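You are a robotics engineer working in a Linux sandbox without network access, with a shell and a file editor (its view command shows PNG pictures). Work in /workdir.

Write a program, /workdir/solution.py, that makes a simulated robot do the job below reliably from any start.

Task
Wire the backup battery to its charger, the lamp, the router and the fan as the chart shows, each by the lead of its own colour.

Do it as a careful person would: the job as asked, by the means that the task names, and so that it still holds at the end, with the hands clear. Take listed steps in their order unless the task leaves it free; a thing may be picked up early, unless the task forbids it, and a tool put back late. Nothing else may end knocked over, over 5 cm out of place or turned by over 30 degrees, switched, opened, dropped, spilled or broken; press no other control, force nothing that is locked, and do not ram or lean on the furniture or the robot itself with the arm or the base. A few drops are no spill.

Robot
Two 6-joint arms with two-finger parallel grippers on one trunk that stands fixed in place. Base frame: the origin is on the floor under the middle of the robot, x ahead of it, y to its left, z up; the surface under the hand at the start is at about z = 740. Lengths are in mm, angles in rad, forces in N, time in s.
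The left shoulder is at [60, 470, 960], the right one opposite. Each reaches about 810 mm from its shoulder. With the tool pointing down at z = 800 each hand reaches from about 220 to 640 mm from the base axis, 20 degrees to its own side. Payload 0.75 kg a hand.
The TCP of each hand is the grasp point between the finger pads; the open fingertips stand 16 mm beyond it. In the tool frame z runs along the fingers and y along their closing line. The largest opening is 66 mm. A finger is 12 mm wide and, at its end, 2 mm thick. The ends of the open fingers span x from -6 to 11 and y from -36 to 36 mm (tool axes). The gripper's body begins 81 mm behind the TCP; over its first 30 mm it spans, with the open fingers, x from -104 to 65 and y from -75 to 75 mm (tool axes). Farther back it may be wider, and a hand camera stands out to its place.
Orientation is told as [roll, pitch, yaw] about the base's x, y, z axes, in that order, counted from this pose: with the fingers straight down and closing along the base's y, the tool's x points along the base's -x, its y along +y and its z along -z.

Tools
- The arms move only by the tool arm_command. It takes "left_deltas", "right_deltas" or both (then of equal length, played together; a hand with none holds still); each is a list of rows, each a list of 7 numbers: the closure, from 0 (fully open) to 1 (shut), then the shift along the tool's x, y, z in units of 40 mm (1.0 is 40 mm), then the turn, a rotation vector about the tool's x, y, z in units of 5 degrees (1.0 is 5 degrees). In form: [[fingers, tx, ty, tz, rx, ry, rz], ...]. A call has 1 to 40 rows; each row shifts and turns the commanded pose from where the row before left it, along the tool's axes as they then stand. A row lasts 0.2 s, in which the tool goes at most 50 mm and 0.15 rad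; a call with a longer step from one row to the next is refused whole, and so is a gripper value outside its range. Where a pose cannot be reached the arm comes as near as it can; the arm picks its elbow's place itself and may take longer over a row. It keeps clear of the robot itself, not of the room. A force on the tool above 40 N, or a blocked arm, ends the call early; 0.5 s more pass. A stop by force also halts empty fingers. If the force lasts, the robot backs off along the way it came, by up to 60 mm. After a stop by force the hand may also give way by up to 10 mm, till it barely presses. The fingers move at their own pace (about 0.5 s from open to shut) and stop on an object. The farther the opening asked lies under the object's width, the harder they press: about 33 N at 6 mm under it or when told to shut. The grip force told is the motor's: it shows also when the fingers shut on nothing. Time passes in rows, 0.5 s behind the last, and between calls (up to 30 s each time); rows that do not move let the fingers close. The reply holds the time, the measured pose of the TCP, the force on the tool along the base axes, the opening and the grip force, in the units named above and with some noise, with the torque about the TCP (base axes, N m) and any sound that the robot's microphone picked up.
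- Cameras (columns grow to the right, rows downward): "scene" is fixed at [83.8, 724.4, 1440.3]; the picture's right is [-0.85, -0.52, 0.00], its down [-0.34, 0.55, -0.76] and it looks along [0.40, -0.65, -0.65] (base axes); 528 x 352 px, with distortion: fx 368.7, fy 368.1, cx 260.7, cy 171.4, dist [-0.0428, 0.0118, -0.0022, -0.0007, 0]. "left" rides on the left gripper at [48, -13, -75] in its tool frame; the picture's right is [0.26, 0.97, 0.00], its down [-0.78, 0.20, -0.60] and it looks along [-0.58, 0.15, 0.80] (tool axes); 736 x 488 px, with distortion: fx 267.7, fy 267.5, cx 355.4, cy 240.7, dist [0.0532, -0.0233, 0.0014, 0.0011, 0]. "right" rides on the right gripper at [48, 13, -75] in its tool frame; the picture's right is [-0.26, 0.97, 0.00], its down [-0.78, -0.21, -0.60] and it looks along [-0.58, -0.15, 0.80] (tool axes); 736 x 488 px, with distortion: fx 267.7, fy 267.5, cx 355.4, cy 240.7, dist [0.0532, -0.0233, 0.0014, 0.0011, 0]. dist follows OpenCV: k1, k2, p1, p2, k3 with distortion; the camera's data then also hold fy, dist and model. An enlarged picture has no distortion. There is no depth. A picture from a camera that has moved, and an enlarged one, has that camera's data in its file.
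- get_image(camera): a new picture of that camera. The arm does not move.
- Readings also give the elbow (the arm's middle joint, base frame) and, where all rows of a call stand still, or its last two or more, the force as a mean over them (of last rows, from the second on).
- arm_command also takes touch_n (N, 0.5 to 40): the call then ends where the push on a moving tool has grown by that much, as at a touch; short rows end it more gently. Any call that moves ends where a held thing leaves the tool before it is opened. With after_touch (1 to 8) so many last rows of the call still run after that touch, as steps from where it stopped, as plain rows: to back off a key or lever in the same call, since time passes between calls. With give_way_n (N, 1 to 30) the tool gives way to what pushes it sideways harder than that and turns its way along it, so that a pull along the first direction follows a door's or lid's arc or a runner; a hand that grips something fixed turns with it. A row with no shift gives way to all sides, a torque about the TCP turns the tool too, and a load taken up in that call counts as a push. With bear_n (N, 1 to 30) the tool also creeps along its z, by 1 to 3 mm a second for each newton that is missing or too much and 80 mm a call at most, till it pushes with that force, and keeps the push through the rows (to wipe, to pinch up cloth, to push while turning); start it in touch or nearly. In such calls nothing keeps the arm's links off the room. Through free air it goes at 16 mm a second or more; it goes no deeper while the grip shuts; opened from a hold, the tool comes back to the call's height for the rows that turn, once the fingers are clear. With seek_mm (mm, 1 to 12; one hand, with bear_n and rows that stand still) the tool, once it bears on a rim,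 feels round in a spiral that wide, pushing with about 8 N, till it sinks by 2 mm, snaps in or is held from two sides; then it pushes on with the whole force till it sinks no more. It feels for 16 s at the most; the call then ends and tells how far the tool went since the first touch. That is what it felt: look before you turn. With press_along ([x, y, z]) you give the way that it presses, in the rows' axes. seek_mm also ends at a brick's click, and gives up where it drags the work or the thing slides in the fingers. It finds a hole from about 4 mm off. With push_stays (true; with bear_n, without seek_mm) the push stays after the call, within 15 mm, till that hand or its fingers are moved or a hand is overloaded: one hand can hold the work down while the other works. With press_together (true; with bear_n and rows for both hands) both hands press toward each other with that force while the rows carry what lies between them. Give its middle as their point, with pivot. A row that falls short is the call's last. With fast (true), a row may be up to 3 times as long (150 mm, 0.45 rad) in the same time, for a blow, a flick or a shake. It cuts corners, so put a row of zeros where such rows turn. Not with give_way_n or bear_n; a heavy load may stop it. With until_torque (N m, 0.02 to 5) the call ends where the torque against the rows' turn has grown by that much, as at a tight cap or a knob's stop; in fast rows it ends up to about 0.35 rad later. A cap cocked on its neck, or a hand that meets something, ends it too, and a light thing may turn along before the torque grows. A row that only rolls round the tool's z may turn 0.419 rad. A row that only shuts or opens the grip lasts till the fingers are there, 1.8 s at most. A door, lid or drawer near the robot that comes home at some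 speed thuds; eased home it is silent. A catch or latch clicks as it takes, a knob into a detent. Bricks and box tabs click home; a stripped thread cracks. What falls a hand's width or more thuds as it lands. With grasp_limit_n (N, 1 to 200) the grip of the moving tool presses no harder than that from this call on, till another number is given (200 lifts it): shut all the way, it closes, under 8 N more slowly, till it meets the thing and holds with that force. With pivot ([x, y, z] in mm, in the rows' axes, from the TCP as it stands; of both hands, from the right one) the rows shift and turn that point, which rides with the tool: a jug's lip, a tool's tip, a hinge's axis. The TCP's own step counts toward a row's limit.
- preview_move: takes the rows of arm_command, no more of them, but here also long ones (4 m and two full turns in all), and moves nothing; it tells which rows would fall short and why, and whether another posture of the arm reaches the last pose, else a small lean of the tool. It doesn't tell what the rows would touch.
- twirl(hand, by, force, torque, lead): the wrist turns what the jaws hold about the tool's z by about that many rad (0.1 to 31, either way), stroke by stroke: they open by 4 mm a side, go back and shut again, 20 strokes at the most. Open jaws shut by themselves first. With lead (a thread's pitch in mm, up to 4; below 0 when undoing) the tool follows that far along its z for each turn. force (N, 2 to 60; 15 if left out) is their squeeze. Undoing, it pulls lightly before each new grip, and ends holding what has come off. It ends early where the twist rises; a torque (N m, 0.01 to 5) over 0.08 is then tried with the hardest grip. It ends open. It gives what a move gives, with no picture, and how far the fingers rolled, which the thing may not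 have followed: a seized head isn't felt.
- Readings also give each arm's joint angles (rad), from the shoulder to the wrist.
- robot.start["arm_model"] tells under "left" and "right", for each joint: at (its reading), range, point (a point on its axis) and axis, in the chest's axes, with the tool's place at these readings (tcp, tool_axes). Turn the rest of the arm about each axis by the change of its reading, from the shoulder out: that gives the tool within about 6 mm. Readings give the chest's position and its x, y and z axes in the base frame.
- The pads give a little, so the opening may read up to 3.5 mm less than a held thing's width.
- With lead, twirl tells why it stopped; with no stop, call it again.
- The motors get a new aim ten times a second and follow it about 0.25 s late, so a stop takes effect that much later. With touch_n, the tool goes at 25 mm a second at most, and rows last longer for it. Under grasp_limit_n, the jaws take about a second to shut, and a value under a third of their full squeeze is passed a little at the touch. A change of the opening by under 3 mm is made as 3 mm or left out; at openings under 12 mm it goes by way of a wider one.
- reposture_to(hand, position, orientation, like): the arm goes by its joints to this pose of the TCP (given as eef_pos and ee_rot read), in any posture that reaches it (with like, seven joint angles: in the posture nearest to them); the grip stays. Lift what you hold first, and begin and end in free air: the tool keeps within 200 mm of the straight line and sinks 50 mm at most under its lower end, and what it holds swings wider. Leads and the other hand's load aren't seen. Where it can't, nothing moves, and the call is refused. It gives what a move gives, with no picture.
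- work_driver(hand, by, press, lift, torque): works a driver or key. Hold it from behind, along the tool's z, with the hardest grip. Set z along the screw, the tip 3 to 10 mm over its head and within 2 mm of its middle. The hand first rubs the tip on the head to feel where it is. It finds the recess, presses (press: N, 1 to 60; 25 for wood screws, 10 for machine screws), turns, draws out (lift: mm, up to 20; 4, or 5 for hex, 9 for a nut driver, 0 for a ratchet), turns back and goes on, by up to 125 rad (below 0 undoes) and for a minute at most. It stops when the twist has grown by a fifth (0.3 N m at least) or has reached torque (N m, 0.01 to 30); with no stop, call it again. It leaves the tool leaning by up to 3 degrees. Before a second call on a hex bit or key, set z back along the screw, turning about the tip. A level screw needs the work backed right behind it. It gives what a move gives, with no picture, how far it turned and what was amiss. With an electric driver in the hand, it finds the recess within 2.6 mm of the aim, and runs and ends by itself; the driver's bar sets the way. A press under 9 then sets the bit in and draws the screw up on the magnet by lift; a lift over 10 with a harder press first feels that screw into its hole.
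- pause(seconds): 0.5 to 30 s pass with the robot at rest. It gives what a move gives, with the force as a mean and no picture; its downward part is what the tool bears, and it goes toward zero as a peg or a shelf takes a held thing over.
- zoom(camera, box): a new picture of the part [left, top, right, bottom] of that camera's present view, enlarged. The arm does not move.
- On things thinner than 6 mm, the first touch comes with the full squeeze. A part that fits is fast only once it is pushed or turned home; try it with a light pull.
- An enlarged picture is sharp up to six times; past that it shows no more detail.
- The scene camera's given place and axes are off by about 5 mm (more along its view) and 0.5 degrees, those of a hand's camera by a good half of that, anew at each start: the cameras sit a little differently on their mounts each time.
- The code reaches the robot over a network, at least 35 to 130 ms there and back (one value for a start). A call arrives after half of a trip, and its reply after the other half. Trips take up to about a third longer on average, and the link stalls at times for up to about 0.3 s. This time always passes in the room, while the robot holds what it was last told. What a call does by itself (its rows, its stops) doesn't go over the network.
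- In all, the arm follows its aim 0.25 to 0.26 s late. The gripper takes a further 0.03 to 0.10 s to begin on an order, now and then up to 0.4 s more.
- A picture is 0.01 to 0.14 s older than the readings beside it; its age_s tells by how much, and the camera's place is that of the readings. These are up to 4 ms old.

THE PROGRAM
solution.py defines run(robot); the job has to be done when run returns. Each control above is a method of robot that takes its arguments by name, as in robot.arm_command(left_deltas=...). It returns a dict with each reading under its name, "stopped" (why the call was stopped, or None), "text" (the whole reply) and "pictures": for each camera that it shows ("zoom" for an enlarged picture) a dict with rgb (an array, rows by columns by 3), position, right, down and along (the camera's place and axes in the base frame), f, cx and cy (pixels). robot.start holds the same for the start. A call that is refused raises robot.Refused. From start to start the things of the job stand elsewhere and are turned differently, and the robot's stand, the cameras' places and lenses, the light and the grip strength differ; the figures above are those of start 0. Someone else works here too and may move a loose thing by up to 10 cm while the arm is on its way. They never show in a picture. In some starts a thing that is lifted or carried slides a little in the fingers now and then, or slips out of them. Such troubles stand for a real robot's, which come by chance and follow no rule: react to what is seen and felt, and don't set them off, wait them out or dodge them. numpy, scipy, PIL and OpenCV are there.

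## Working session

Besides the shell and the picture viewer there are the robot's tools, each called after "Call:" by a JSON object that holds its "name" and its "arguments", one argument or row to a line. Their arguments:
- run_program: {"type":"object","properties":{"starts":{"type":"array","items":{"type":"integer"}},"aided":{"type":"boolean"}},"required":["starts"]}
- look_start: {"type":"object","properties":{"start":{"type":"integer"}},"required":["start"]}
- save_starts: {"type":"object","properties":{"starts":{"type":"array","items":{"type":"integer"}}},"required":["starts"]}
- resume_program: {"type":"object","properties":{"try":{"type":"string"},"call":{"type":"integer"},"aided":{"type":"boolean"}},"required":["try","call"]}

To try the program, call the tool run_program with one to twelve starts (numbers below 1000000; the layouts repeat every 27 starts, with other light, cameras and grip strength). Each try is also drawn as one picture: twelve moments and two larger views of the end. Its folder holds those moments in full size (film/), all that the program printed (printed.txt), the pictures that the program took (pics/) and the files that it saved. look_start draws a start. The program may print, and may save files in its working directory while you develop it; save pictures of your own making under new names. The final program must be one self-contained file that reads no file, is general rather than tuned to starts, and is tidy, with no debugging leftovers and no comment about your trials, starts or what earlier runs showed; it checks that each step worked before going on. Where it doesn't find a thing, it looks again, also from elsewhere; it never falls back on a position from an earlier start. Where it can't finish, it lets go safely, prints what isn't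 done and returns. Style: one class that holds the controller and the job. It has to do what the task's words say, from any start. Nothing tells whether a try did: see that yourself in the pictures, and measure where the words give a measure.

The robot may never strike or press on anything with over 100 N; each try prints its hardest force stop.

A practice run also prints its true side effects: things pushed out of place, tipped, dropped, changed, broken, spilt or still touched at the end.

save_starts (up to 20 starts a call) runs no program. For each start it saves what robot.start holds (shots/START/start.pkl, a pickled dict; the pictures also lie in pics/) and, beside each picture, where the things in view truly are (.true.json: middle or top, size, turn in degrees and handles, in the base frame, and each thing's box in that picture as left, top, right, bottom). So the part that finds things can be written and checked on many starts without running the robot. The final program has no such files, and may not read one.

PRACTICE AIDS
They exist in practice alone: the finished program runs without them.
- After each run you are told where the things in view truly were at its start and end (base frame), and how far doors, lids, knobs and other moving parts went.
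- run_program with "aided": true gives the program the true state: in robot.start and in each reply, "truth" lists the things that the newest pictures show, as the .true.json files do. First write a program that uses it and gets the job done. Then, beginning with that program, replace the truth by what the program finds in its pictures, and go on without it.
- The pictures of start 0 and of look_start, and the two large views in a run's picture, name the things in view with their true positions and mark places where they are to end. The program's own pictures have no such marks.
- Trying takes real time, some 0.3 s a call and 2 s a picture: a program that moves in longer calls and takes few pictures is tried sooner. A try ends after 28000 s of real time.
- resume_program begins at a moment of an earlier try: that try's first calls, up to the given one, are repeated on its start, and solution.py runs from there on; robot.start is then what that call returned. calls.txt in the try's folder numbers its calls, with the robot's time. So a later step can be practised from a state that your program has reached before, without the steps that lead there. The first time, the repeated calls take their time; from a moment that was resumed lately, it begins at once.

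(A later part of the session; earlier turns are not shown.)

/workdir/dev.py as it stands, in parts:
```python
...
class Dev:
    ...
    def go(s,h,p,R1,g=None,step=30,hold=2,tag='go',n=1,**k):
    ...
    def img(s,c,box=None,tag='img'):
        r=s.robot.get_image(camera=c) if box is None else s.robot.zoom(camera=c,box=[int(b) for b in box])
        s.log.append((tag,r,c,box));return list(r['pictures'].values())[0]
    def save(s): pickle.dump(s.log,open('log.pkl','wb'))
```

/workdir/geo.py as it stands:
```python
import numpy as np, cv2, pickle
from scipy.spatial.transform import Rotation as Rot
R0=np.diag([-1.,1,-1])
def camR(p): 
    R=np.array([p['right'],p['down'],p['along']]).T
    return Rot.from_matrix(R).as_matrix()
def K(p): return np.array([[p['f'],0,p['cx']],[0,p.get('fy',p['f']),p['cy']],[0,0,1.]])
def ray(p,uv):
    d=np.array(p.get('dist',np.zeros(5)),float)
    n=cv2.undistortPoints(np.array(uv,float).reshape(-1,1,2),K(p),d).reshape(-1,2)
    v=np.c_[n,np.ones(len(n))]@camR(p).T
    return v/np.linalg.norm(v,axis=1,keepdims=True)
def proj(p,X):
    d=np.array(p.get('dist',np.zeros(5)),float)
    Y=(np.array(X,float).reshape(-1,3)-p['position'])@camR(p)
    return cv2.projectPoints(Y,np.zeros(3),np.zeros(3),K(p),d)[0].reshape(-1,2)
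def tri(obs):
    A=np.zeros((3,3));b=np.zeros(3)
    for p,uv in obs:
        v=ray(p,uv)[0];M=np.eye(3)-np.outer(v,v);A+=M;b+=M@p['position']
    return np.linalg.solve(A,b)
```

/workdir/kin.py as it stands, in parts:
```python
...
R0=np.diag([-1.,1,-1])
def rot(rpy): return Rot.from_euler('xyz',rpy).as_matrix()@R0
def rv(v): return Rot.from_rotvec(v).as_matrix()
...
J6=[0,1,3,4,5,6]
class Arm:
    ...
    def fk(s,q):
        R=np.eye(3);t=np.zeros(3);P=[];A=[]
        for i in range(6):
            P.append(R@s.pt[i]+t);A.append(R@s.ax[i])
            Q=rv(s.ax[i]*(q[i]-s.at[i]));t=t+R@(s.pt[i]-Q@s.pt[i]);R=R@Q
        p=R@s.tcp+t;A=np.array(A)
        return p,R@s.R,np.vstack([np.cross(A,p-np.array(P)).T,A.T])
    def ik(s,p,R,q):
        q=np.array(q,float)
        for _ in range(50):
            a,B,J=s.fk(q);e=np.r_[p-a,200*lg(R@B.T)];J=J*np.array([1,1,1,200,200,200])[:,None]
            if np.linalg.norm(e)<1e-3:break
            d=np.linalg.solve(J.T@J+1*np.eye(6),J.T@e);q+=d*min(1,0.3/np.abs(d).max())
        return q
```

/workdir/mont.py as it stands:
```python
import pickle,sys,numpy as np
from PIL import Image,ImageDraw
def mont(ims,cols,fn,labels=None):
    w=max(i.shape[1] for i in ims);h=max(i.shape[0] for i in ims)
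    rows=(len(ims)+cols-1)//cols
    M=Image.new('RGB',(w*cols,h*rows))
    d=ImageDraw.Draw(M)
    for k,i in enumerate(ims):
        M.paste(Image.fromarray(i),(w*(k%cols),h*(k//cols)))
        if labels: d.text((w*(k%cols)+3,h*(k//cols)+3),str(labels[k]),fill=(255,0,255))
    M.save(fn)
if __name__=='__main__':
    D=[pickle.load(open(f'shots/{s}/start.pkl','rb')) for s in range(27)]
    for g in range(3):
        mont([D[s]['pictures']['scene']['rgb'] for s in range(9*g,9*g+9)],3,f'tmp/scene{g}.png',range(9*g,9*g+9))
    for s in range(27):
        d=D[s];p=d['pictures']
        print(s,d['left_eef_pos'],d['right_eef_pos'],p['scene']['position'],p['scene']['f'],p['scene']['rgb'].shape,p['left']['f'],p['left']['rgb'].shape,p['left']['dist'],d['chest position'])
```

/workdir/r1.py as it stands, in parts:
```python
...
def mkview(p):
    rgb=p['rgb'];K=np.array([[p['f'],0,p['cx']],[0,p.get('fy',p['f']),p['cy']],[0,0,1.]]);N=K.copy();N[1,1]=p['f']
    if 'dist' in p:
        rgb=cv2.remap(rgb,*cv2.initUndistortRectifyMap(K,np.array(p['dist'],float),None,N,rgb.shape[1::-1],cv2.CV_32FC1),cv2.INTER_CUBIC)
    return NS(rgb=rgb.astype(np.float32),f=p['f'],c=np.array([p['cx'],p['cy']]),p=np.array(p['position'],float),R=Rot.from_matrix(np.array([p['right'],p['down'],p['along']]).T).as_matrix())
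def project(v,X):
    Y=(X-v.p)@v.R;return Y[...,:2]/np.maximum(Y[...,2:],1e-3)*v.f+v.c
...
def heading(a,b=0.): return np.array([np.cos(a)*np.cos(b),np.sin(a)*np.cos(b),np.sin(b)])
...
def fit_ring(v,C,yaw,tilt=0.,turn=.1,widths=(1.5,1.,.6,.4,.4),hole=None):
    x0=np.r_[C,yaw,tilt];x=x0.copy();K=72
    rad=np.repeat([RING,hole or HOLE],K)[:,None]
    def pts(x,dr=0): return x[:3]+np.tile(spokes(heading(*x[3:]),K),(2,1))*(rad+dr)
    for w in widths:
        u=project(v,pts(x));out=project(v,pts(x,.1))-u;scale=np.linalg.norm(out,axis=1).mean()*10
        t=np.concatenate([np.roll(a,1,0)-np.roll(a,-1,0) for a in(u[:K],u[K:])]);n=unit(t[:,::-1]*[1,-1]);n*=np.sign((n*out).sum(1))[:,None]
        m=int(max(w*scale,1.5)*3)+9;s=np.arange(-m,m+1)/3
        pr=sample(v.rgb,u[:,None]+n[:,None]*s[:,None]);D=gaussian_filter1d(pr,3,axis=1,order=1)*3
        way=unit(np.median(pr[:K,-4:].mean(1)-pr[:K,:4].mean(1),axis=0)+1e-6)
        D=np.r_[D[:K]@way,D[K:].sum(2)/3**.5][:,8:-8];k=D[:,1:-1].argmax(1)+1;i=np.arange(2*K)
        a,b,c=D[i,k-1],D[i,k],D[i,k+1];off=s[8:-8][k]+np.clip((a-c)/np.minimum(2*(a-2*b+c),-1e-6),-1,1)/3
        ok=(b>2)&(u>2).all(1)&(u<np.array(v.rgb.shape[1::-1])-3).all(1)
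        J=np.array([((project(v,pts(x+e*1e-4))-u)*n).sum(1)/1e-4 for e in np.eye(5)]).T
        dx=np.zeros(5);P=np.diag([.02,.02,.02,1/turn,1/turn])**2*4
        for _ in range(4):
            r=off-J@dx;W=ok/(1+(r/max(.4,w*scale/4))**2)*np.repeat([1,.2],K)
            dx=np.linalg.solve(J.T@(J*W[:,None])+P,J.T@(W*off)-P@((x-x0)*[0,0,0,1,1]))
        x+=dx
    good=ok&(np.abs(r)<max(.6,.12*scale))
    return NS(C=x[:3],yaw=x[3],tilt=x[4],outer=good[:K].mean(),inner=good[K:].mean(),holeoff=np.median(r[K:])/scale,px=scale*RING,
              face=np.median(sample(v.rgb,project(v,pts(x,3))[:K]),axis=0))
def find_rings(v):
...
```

View /workdir/tmp/a.png

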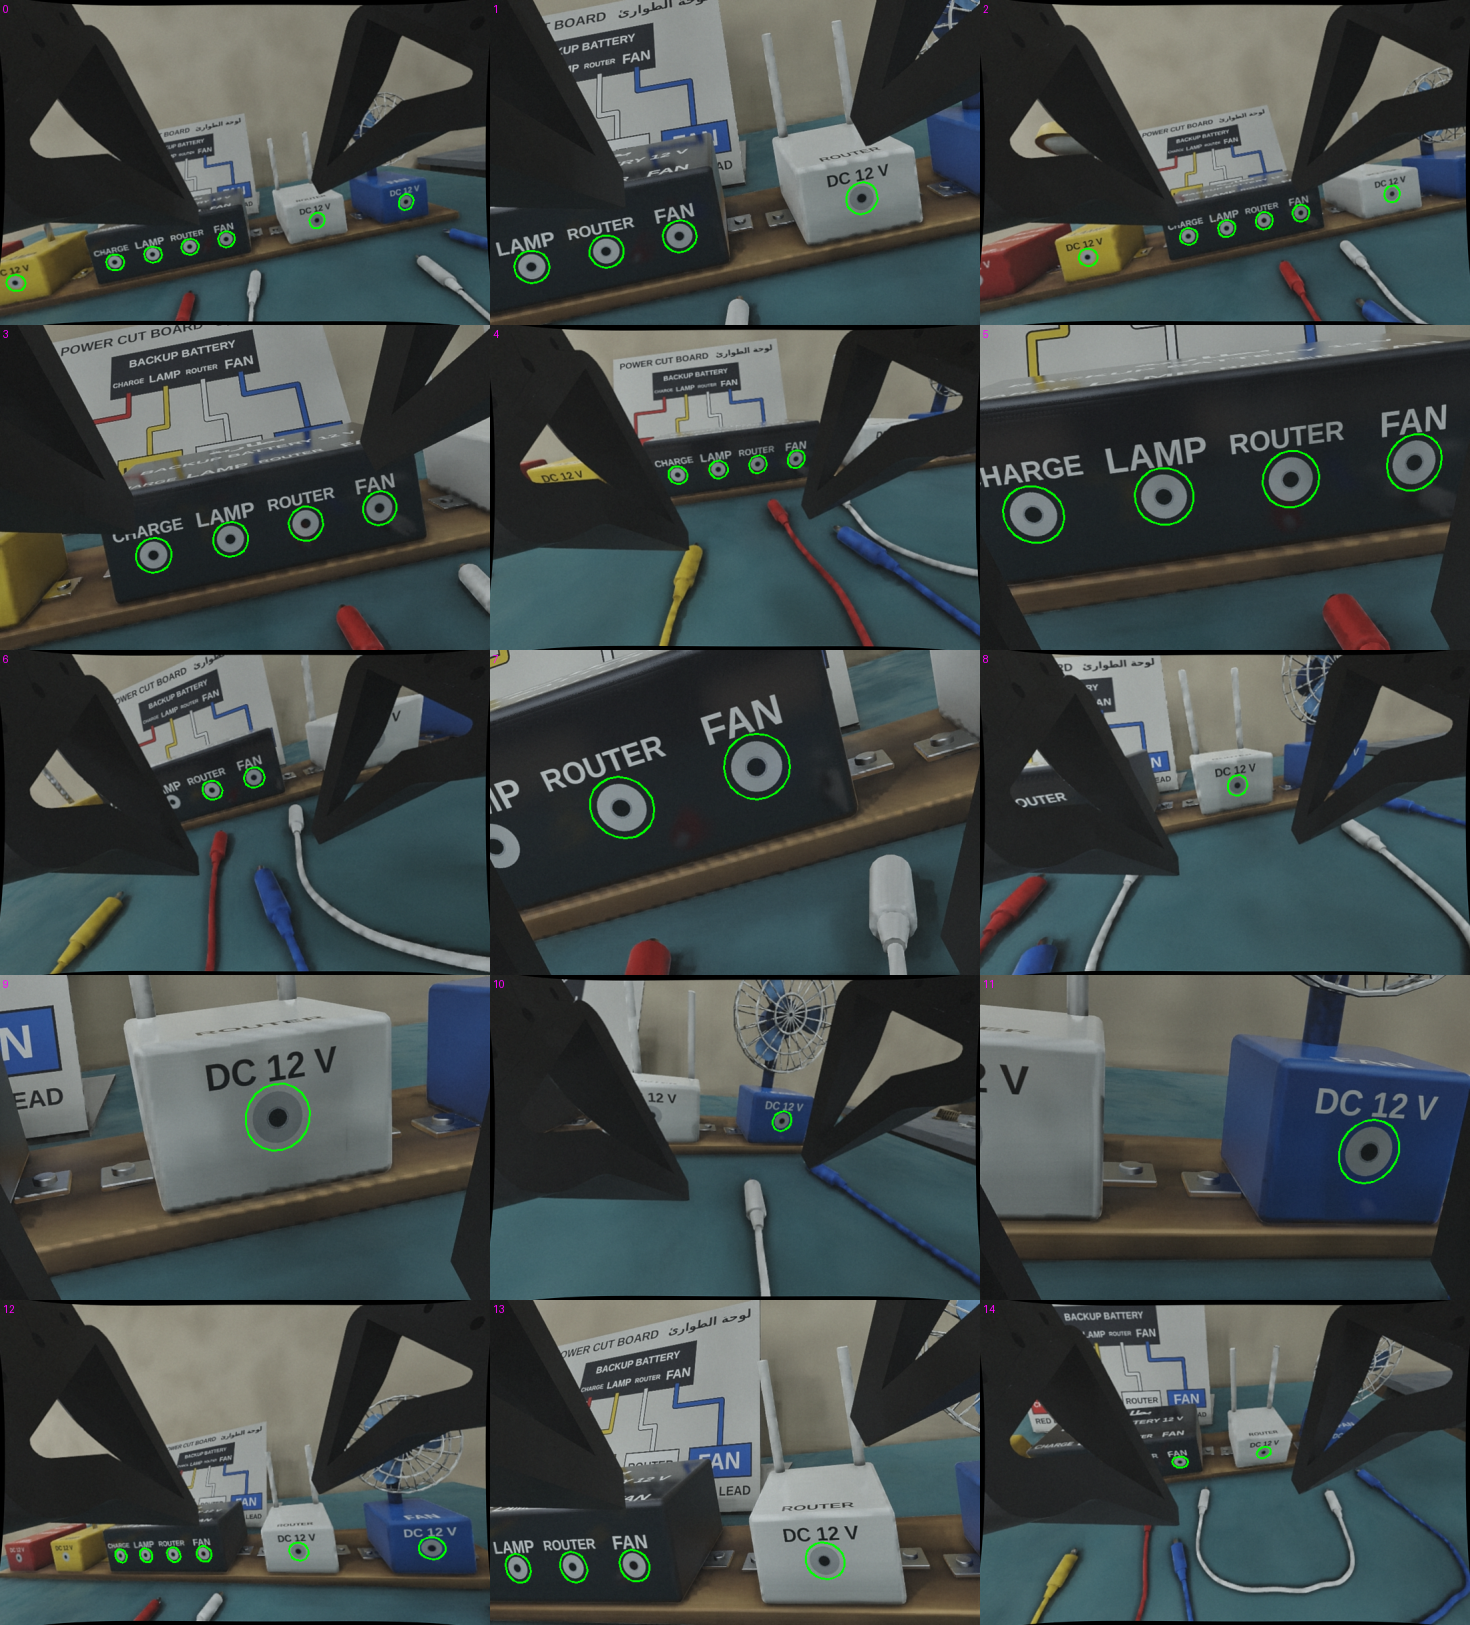

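```bash
cd /workdir; cat > an6.py <<'E'
from r1 import *
from kin import Arm,rot,rv,lg,J6
from scipy.optimize import least_squares
import os
np.set_printoptions(precision=2,suppress=True,linewidth=200)
LAY=np.array([342,209,78,26,-26,-78,-209,-342.])
def load(s):
    L=pickle.load(open(f'runs/008_start{s}/log.pkl','rb'));S=L[0][1];A={h:Arm(S,h) for h in('left','right')};O=[]
    for e in L[1:]:
        if e[0]=='go':r=e[1]
        else:
            h=e[2];v=mkview(list(e[1]['pictures'].values())[0]);p,R=np.array(r[h+'_eef_pos']),rot(r[h+'_ee_rot']);q=A[h].ik(p,R,np.array(r[h+'_joint angles'])[J6])
            for g in find_rings(v): O.append(NS(h=h,p=p,R=R,q=q,J=A[h].fk(q)[2],C=g.C,n=heading(g.yaw,g.tilt),cam=v.p,px=g.px,face=g.face,ho=g.holeoff))
    return O
for s in(0,9,17,22):
    O=load(s);ys=np.array([o.C[1] for o in O])
    y0=max(np.arange(-200,200,2.),key=lambda y:np.exp(-((ys[:,None]-y-LAY)/12)**2).sum())
    for o in O:o.k=np.abs(o.C[1]-y0-LAY).argmin()
    for model in('tool','tool+joint'):
        def res(x,raw=False):
            n=heading(x[3]);e=np.array([-n[1],n[0],0]);out=[]
            for o in O:
                z=x[21:33] if o.h=='left' else x[33:45];d=o.J@z[6:]
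                Q=rv(d[3:])@o.R@rv(z[:3])@o.R.T;t=o.p+d[:3]+o.R@z[3:6]
                cam=t+Q@(o.cam-o.p);w=Q@(o.C-o.cam)*x[4];D=np.linalg.norm(w);u=w/D
                r=cam+w-(x[:3]+e*(LAY[o.k]+x[5+o.k])+n*x[13+o.k]);al=r@u
                out.append(np.r_[(r-al*u)/(1 if raw else .5+D/300),al/(1 if raw else .5+D*.15/o.px),np.cross(Q@o.n,n)[1:]*(57.3 if raw else 1/(.005+.4/o.px))])
            if raw:return np.array(out)
            pri=np.r_[[1/.07]*3,[1/6]*3,[1/.02 if model!='tool' else 1e4]*6]
            return np.r_[np.ravel(out),x[5:21]/10,x[21:33]*pri,x[33:45]*pri]
        x=np.zeros(45);x[:5]=[550,y0,773,0,1]
        r=least_squares(res,x,loss='soft_l1',x_scale='jac');x=r.x
        print(s,model,len(O),'cost %.0f'%r.cost,x[:3],'yaw %.1f scale %.4f'%(np.degrees(x[3]),x[4]),'rms',res(x,True).std(0))
        for z in(x[21:33],x[33:45]):print('    ',np.degrees(z[:3]),z[3:6],np.degrees(z[6:]))
    print('  along',(LAY+x[5:13]-x[7:11].mean())/x[4],'normal',x[13:21]-x[15:19].mean(),'hole',np.median([o.ho for o in O if o.px>25]))
E
python3 an6.py
```

```text
0 tool 72 cost 117 [566.33  86.28 778.47] yaw 0.5 scale 1.0270 rms [0.9  2.42 2.24 2.44 0.58 0.9 ]
     [ 0.44 -2.56  2.62] [-20.31   1.54  13.9 ] [ 0.  0.  0. -0.  0. -0.]
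     [ 0.62 -1.34  0.97] [-10.    -1.98  12.58] [-0.  0.  0.  0.  0.  0.]
0 tool+joint 72 cost 20 [544.13  88.07 781.95] yaw 1.3 scale 1.0111 rms [0.14 0.2  0.24 1.67 0.53 0.72]
     [-0.05 -0.56 -0.55] [-4.54 -1.53 -0.39] [ 0.77  0.43 -0.01 -3.01  1.99  0.02]
     [-0.12 -0.62  0.95] [-2.17  2.35  3.1 ] [ 0.63 -0.16  0.3  -0.27  1.11  0.07]
  along [ 345.34  207.67   77.39   25.76  -25.83  -77.32 -209.82 -346.14] normal [-5.83 -3.34 -0.58 -0.54  0.21  0.91  2.63  3.74] hole -0.07593425356150549
9 tool 75 cost 243 [ 548.3  -118.85  779.02] yaw -2.4 scale 1.0110 rms [4.53 5.78 3.22 6.84 0.49 1.1 ]
     [ 0.34 -0.46  2.26] [ 0.34 -6.32  5.45] [-0.  0.  0. -0. -0. -0.]
     [-1.65 -1.27 -2.75] [-5.05  8.95 -0.43] [ 0.  0.  0. -0. -0. -0.]
9 tool+joint 75 cost 129 [ 550.61 -116.99  784.3 ] yaw -2.4 scale 1.0115 rms [4.41 5.14 1.68 6.94 0.43 1.06]
     [-0.4  -0.23  1.16] [-1.34 -2.05  3.85] [ 0.12 -0.08 -0.16 -1.16 -0.21 -0.08]
     [ 0.14  0.26 -0.3 ] [-4.66  2.79  0.61] [ 0.92 -0.08 -0.45 -2.75  0.14 -0.05]
  along [ 349.12  210.62   77.85   25.26  -25.84  -77.27 -209.71 -345.42] normal [ 6.33  5.23  2.96 -0.1  -0.85 -2.01 -4.59 -8.05] hole -0.09889035911262684
17 tool 80 cost 512 [576.59  95.09 779.56] yaw -0.9 scale 1.0210 rms [4.52 7.45 6.18 8.89 0.82 1.35]
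     [ 2.4  -3.09  6.05] [-18.44  -0.08  10.98] [ 0.  0.  0. -0.  0. -0.]
     [ 1.22 -0.76  1.48] [-0.37 -0.8   0.5 ] [-0.  0.  0. -0. -0.  0.]
17 tool+joint 80 cost 206 [562.07  95.02 783.03] yaw 0.2 scale 1.0094 rms [3.39 5.58 1.76 8.82 0.62 1.16]
     [0.01 0.4  0.09] [-1.71 -0.13  3.02] [ 1.37  0.18  0.04 -6.06  2.08  0.01]
     [-0.01 -0.64  0.67] [ 0.97 -0.36 -3.69] [-0.86  0.16 -0.1  -0.49 -0.01  0.07]
  along [ 345.07  207.74   77.54   26.26  -24.97  -78.83 -233.95 -370.35] normal [-13.54  -8.47  -2.59  -1.61  -0.1    4.29  15.29  14.68] hole -0.08868200949846756
22 tool 77 cost 1653 [527.39  64.26 786.14] yaw 3.2 scale 1.0009 rms [12.65 33.3   9.09 16.58  1.23  1.58]
     [ 0.75 -0.4  -0.11] [-0.18 -5.26 -3.29] [-0. -0.  0. -0. -0.  0.]
     [-4.86 -2.91 -9.23] [-1.01  2.93 -9.26] [-0.  0.  0. -0. -0. -0.]
22 tool+joint 77 cost 1487 [516.4   52.48 785.33] yaw 1.7 scale 1.0010 rms [11.79 34.95  6.28 16.58  0.76  1.28]
     [ 0.15 -0.2  -0.89] [ 0.47 -3.62 -0.84] [ 1.48 -0.26  0.22 -0.77 -0.24  0.07]
     [-1.34 -6.23 -2.59] [-22.37   6.47   5.4 ] [ 3.61 -6.04  9.83 -0.81 -1.44 -0.15]
  along [ 347.61  209.03   78.18   25.79  -25.55  -78.42 -142.62 -354.92] normal [-5.03 -2.78 -1.08 -0.13  0.55  0.65 -8.21 -9.83] hole -0.0768700293686495
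```

```bash
cd /workdir; sed -i 's|P=np.diag(\[.02,.02,.02,1/turn,1/turn\])\*\*2\*4|P=np.diag([.02,.02,.02,.5/turn,.5/turn])**2|; s|^RING,HOLE=.*|RING,HOLE=9.07,3.25|' r1.py; cat > an6.py <<'E'
from r1 import *
from kin import Arm,rot,rv,lg,J6
from scipy.optimize import least_squares
np.set_printoptions(precision=2,suppress=True,linewidth=200)
LAY=np.array([348,210,78,26,-26,-78,-210,-348.]);COL='rykkkkwb'
def colour(f):
    r,g,b=f
    if r>1.7*g and r>60:return 'r'
    if g>1.5*b and r>g*.9 and r>70:return 'y'
    if b>1.6*r and b>70:return 'b'
    return 'w' if min(f)>90 else 'k'
def label(G):
    H=[]
    for g in G:
        for k in range(8):
            if COL[k]!=colour(g.face):continue
            t=[np.sign(a.C[1]-g.C[1])*np.linalg.norm(a.C-g.C)+LAY[k] for a in G]
            ks=tuple(int(np.abs(x-LAY).argmin()) for x in t)
            H.append(tuple(j if abs(x-LAY[j])<14 and COL[j]==colour(a.face) else -1 for j,x,a in zip(ks,t,G)))
    if not H:return None
    n=max(sum(j>=0 for j in h) for h in H);H={h for h in H if sum(j>=0 for j in h)==n}
    return H.pop() if len(H)==1 else None
def load(s):
    L=pickle.load(open(f'runs/008_start{s}/log.pkl','rb'));S=L[0][1];A={h:Arm(S,h) for h in('left','right')};O=[];n=0
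    for e in L[1:]:
        if e[0]=='go':r=e[1];n+=1
        else:
            h=e[2];v=mkview(list(e[1]['pictures'].values())[0]);p,R=np.array(r[h+'_eef_pos']),rot(r[h+'_ee_rot']);q=A[h].ik(p,R,np.array(r[h+'_joint angles'])[J6])
            G=find_rings(v);ks=label(G)
            if ks is None: continue
            for g,k in zip(G,ks):
                if k>=0:O.append(NS(i=n,k=k,h=h,p=p,R=R,q=q,J=A[h].fk(q)[2],C=g.C,n=heading(g.yaw,g.tilt),cam=v.p,px=g.px,face=g.face,ho=g.holeoff))
    return O
for s in(0,9,17,22):
    O=load(s)
    def res(x,raw=False):
        n=heading(x[3]);e=np.array([-n[1],n[0],0]);out=[]
        for o in O:
            z=x[21:33] if o.h=='left' else x[33:45];d=o.J@z[6:]
            Q=rv(d[3:])@o.R@rv(z[:3])@o.R.T;t=o.p+d[:3]+o.R@z[3:6]
            cam=t+Q@(o.cam-o.p);w=Q@(o.C-o.cam)*x[4];D=np.linalg.norm(w);u=w/D
            r=cam+w-(x[:3]+e*(LAY[o.k]+x[5+o.k])+n*x[13+o.k]);al=r@u
            out.append(np.r_[(r-al*u)/(1 if raw else .3+D/600),al/(1 if raw else .5+D*.15/o.px),np.cross(Q@o.n,n)[1:]*(57.3 if raw else 1/(.005+.4/o.px))])
        if raw:return np.array(out)
        pri=np.r_[[1/.015]*3,[1/4]*3,1/np.radians([1.5,1,1,4,3,2])]
        return np.r_[np.ravel(out),x[5:21]/5,x[21:33]*pri,x[33:45]*pri]
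    x=np.zeros(45);x[:5]=[550,np.median([o.C[1]-LAY[o.k] for o in O]),780,0,1]
    r=least_squares(res,x,loss='soft_l1',x_scale='jac');x=r.x;E=res(x,True)
    print(s,len(O),'cost %.0f'%r.cost,x[:3],'yaw %.1f scale %.4f'%(np.degrees(x[3]),x[4]),'rms',E.std(0),'mean',E.mean(0))
    for z in(x[21:33],x[33:45]):print('    ',np.degrees(z[:3]),z[3:6],np.degrees(z[6:]))
    print('  along',(LAY+x[5:13]-x[7:11].mean())/x[4],'normal',x[13:21]-x[15:19].mean(),'hole',np.median([o.ho for o in O if o.px>25]))
    if s==22:
      for i in sorted({o.i for o in O}):
        m=[k for k,o in enumerate(O) if o.i==i];print('      ',i,O[m[0]].q,len(m),E[m].mean(0))
E
python3 an6.py
```

```text
0 63 cost 18 [543.12  88.49 783.65] yaw 1.9 scale 1.0033 rms [0.09 0.21 0.21 1.37 0.58 0.6 ] mean [ 0.01 -0.    0.02  0.34 -0.21  0.02]
     [-0.02 -0.61 -0.15] [-3.69 -1.01 -1.99] [ 0.79  0.34  0.01 -3.12  2.1   0.45]
     [-0.16 -0.53  0.14] [-2.06  1.55  2.25] [ 0.74 -0.31  0.33 -0.33  1.19  0.84]
  along [ 348.05  209.44   78.02   26.01  -26.03  -78.   -211.82 -349.24] normal [-1.81 -0.79 -0.05 -0.08  0.04  0.1   0.37  0.51] hole -0.0020411328496101897
9 70 cost 14 [ 549.77 -116.78  785.38] yaw -3.2 scale 1.0042 rms [0.08 0.13 0.12 1.27 0.54 0.57] mean [-0.   -0.    0.    0.16 -0.   -0.07]
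     [-0.3  -0.03  0.18] [-0.3  -1.08  3.72] [ 0.43 -0.34 -0.1  -1.25 -0.1  -1.05]
     [ 0.17 -0.02 -0.07] [-4.54  2.32 -0.08] [ 1.04 -0.05 -0.49 -2.76  0.15 -0.42]
  along [ 349.04  209.62   77.93   25.88  -25.99  -77.81 -211.31 -348.14] normal [ 1.    0.54  0.35 -0.01 -0.09 -0.25 -0.4  -1.38] hole -0.017940504512949068
17 73 cost 22 [561.49  92.97 785.49] yaw 1.6 scale 1.0054 rms [0.1  0.17 0.23 1.8  0.63 0.83] mean [ 0.   -0.    0.02  0.36 -0.14  0.12]
     [-0.16  0.2  -0.01] [-1.97 -1.87  1.6 ] [ 1.53  0.26 -0.19 -6.17  2.13 -0.18]
     [ 0.14 -0.55  0.18] [ 0.85  1.51 -2.65] [ 1.09 -0.24 -0.09 -0.57 -0.03  1.05]
  along [ 347.48  209.09   77.95   25.99  -25.95  -77.99 -211.71 -348.97] normal [-2.66 -1.39 -0.38 -0.21  0.17  0.42  1.04  1.54] hole -0.01885999698490118
22 71 cost 32 [532.3   61.39 785.68] yaw 4.0 scale 1.0020 rms [0.19 0.29 0.33 1.54 0.61 0.76] mean [ 0.   -0.02  0.03  0.16 -0.07 -0.08]
     [-0.1  -0.03 -0.15] [ 1.08 -3.6   0.13] [ 0.07 -0.43  0.09 -0.88 -0.26  0.81]
     [-0.09 -0.14 -0.01] [-1.3   2.77 -1.36] [ 3.4   0.45 -0.52 -8.44 -2.03 -1.56]
  along [ 348.59  209.56   78.16   26.02  -26.03  -78.15 -211.96 -349.64] normal [-0.26 -0.2   0.1  -0.1  -0.01  0.01 -0.13 -0.81] hole 0.012892083842967063
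       3 [ 0.89  0.1   2.34 -1.4   0.6   2.08] 9 [ 0.08 -0.07  0.14  0.24  0.14  0.04]
       4 [ 1.08  0.46  1.88 -1.25  0.78  2.02] 12 [-0.05  0.12  0.04 -0.84  0.07  0.21]
       7 [ 0.61  0.36  2.2  -1.01  0.39  1.66] 2 [-0.04 -0.5  -0.13  0.37 -1.2   0.27]
       8 [ 0.42  0.31  2.32 -1.23  0.44  1.6 ] 2 [-0.1  -0.19 -0.52  0.66 -0.64  1.39]
       9 [ 0.46 -0.07  2.58 -2.68  0.28  2.8 ] 9 [-0.06  0.06  0.04  0.68  0.18  0.3 ]
       10 [ 0.64  0.15  1.93 -0.11  0.93  0.71] 1 [ 0.02  0.22  0.07  5.41 -0.93  0.08]
       12 [ 0.89  0.09  2.34 -1.39  0.6   2.07] 9 [ 0.28 -0.14  0.4   0.63 -0.13 -0.17]
       13 [ 1.08  0.46  1.87 -1.23  0.78  2.01] 11 [-0.1   0.08 -0.31 -0.03  0.02 -0.29]
       14 [ 0.98  0.56  1.74 -0.71  0.66  1.51] 4 [ 0.01 -0.13  0.12 -1.05 -0.   -1.03]
       15 [ 0.7   0.42  2.11 -0.91  0.13  1.5 ] 3 [ 0.21  0.35  0.79 -0.48 -0.54 -0.55]
       16 [ 0.61  0.35  2.2  -0.99  0.39  1.65] 2 [-0.09 -0.11 -0.3   0.25 -0.75 -1.76]
       18 [ 0.46 -0.07  2.58 -2.69  0.28  2.82] 6 [-0.08  0.03 -0.1   0.79 -0.18 -0.15]
       19 [ 0.64  0.13  1.96 -0.1   0.92  0.7 ] 1 [-0.68 -1.49 -0.44  0.74  0.9   0.29]
```

```bash
cd /workdir; df -h . | tail -1; cat > solution.py <<'E'
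import sys; sys.path.insert(0,'/workdir')
from dev import *
def run(robot):
    d=Dev(robot);d.log.append(('start',robot.start))
    d.go('right',[400,-100,950],[0,-.5,0])
    d.go('left',[480,520,960],[0,-.3,-.7]);d.go('left',[560,470,960],Rot.from_euler('yz',[-.5,-1.45]).as_matrix()@R0)
    d.go('right',[470,-40,830],[0,-.52,0],g=.8)
    d.img('left');d.img('left',[250,170,526,353])
    d.go('left',[480,480,960],[0,-.3,-1.]);d.go('left',[380,330,880],Rot.from_euler('yz',[-.55,-1.45]).as_matrix()@R0)
    d.img('left');d.img('left',[250,200,526,383])
    d.go('left',[350,400,960],[0,-.3,0])
    d.go('right',[400,-200,960],[0,-.3,0],g=0)
    d.go('right',[480,-460,960],[0,-.3,.7]);d.go('right',[560,-440,960],Rot.from_euler('yz',[-.5,1.45]).as_matrix()@R0)
    d.img('right');d.img('right',[210,150,486,333])
    d.save()
E
```

```text
/dev/vda        252G  1.9G   80G   3% /
```

Call:
{"name": "run_program", "arguments": {
  "starts": [0]
}}

```text
start 0: the program ran to its end; ended at 26 s after 16 calls; force stops 0; side effects: none; picture: runs/009_start0/film.png
truly, at the start (base frame, mm): red lead middle [292.0, 312.0, 742.0]; red plug middle [421.0, 456.0, 746.0], turned -95.0 degrees; red plug middle [393.0, 147.0, 746.0], turned -95.0 degrees; yellow lead middle [353.0, 338.0, 743.0]; yellow plug middle [464.0, 399.0, 746.0], turned -110.0 degrees; yellow plug middle [398.0, 220.0, 746.0], turned -110.0 degrees; white lead middle [362.0, -144.0, 743.0]; white plug middle [417.0, -257.0, 746.0], turned -105.0 degrees; white plug middle [467.0, -74.0, 746.0], turned -105.0 degrees; blue lead middle [345.0, -153.0, 742.0]; blue plug middle [492.0, -279.0, 746.0], turned -77.0 degrees; blue plug middle [425.0, 23.0, 746.0], turned -78.0 degrees
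truly, at the end (base frame, mm): red lead middle [292.0, 312.0, 742.0]; red plug middle [421.0, 456.0, 746.0], turned -95.0 degrees; red plug middle [393.0, 147.0, 746.0], turned -95.0 degrees; yellow lead middle [353.0, 338.0, 743.0]; yellow plug middle [464.0, 399.0, 746.0], turned -110.0 degrees; yellow plug middle [398.0, 220.0, 746.0], turned -110.0 degrees; white lead middle [362.0, -144.0, 743.0]; white plug middle [417.0, -257.0, 746.0], turned -105.0 degrees; white plug middle [467.0, -74.0, 746.0], turned -105.0 degrees; blue lead middle [345.0, -153.0, 742.0]; blue plug middle [492.0, -279.0, 746.0], turned -77.0 degrees; blue plug middle [425.0, 23.0, 746.0], turned -78.0 degrees
```

```bash
cd /workdir; cat > an7.py <<'E'
from r1 import *
from kin import Arm,rot,rv,lg,J6
from mont import mont
L=pickle.load(open('runs/009_start0/log.pkl','rb'));S=L[0][1];A={h:Arm(S,h) for h in('left','right')}
Z={'left':np.r_[np.radians([-0.02,-0.61,-0.15]),-3.69,-1.01,-1.99,np.radians([0.79,0.34,0.01,-3.12,2.1,0.45])],'right':np.r_[np.radians([-0.16,-0.53,0.14]),-2.06,1.55,2.25,np.radians([0.74,-0.31,0.33,-0.33,1.19,0.84])]}
B=np.array([543.12,88.49,783.65]);n=heading(np.radians(1.9));e=np.array([-n[1],n[0],0]);up=np.array([0,0,1.])
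def true(h,r):
    p,R=np.array(r[h+'_eef_pos']),rot(r[h+'_ee_rot']);q=A[h].ik(p,R,np.array(r[h+'_joint angles'])[J6]);return p,R,*A[h].fk(q+Z[h][6:])[:2]
ims=[]
for k in L[1:]:
    if k[0]=='go':r=k[1];continue
    h=k[2];v=mkview(list(k[1]['pictures'].values())[0]);p,R,t,T=true(h,r);Q=T@rv(Z[h][:3])@R.T
    v.p=t+T@Z[h][3:6]+Q@(v.p-p);v.R=Q@v.R;im=v.rgb.clip(0,255).astype(np.uint8)
    def line(a,b,c):
        if min((a-v.p)@v.R[:,2],(b-v.p)@v.R[:,2])>20: cv2.line(im,*[tuple(np.round(x).astype(int)) for x in project(v,np.array([a,b]))],c,1)
    if len(ims) in(0,1,4,5):
        for al in([210] if h=='left' else [-349]):
            for dd in(0,20,40,60,80):line(B+e*al+n*dd,B+e*al+n*dd+up*200,(255,0,0) if dd==0 else (0,255,0))
            for dd in range(0,201,40):line(B+e*al+up*dd,B+e*al+n*80+up*dd,(0,255,0))
    else:
        _,_,t,T=true('right',r)
        for x in range(-120,81,40):line(t+T@[x,0,0],t+T@[x,0,-200],(255,0,0) if x==0 else (0,255,0))
        for z in range(0,-201,-40):line(t+T@[-120,0,z],t+T@[80,0,z],(0,255,0))
    ims.append(im[::-1,::-1].copy())
mont(ims,2,'tmp/a.png')
E
python3 an7.py
```

```text
(no output)
```

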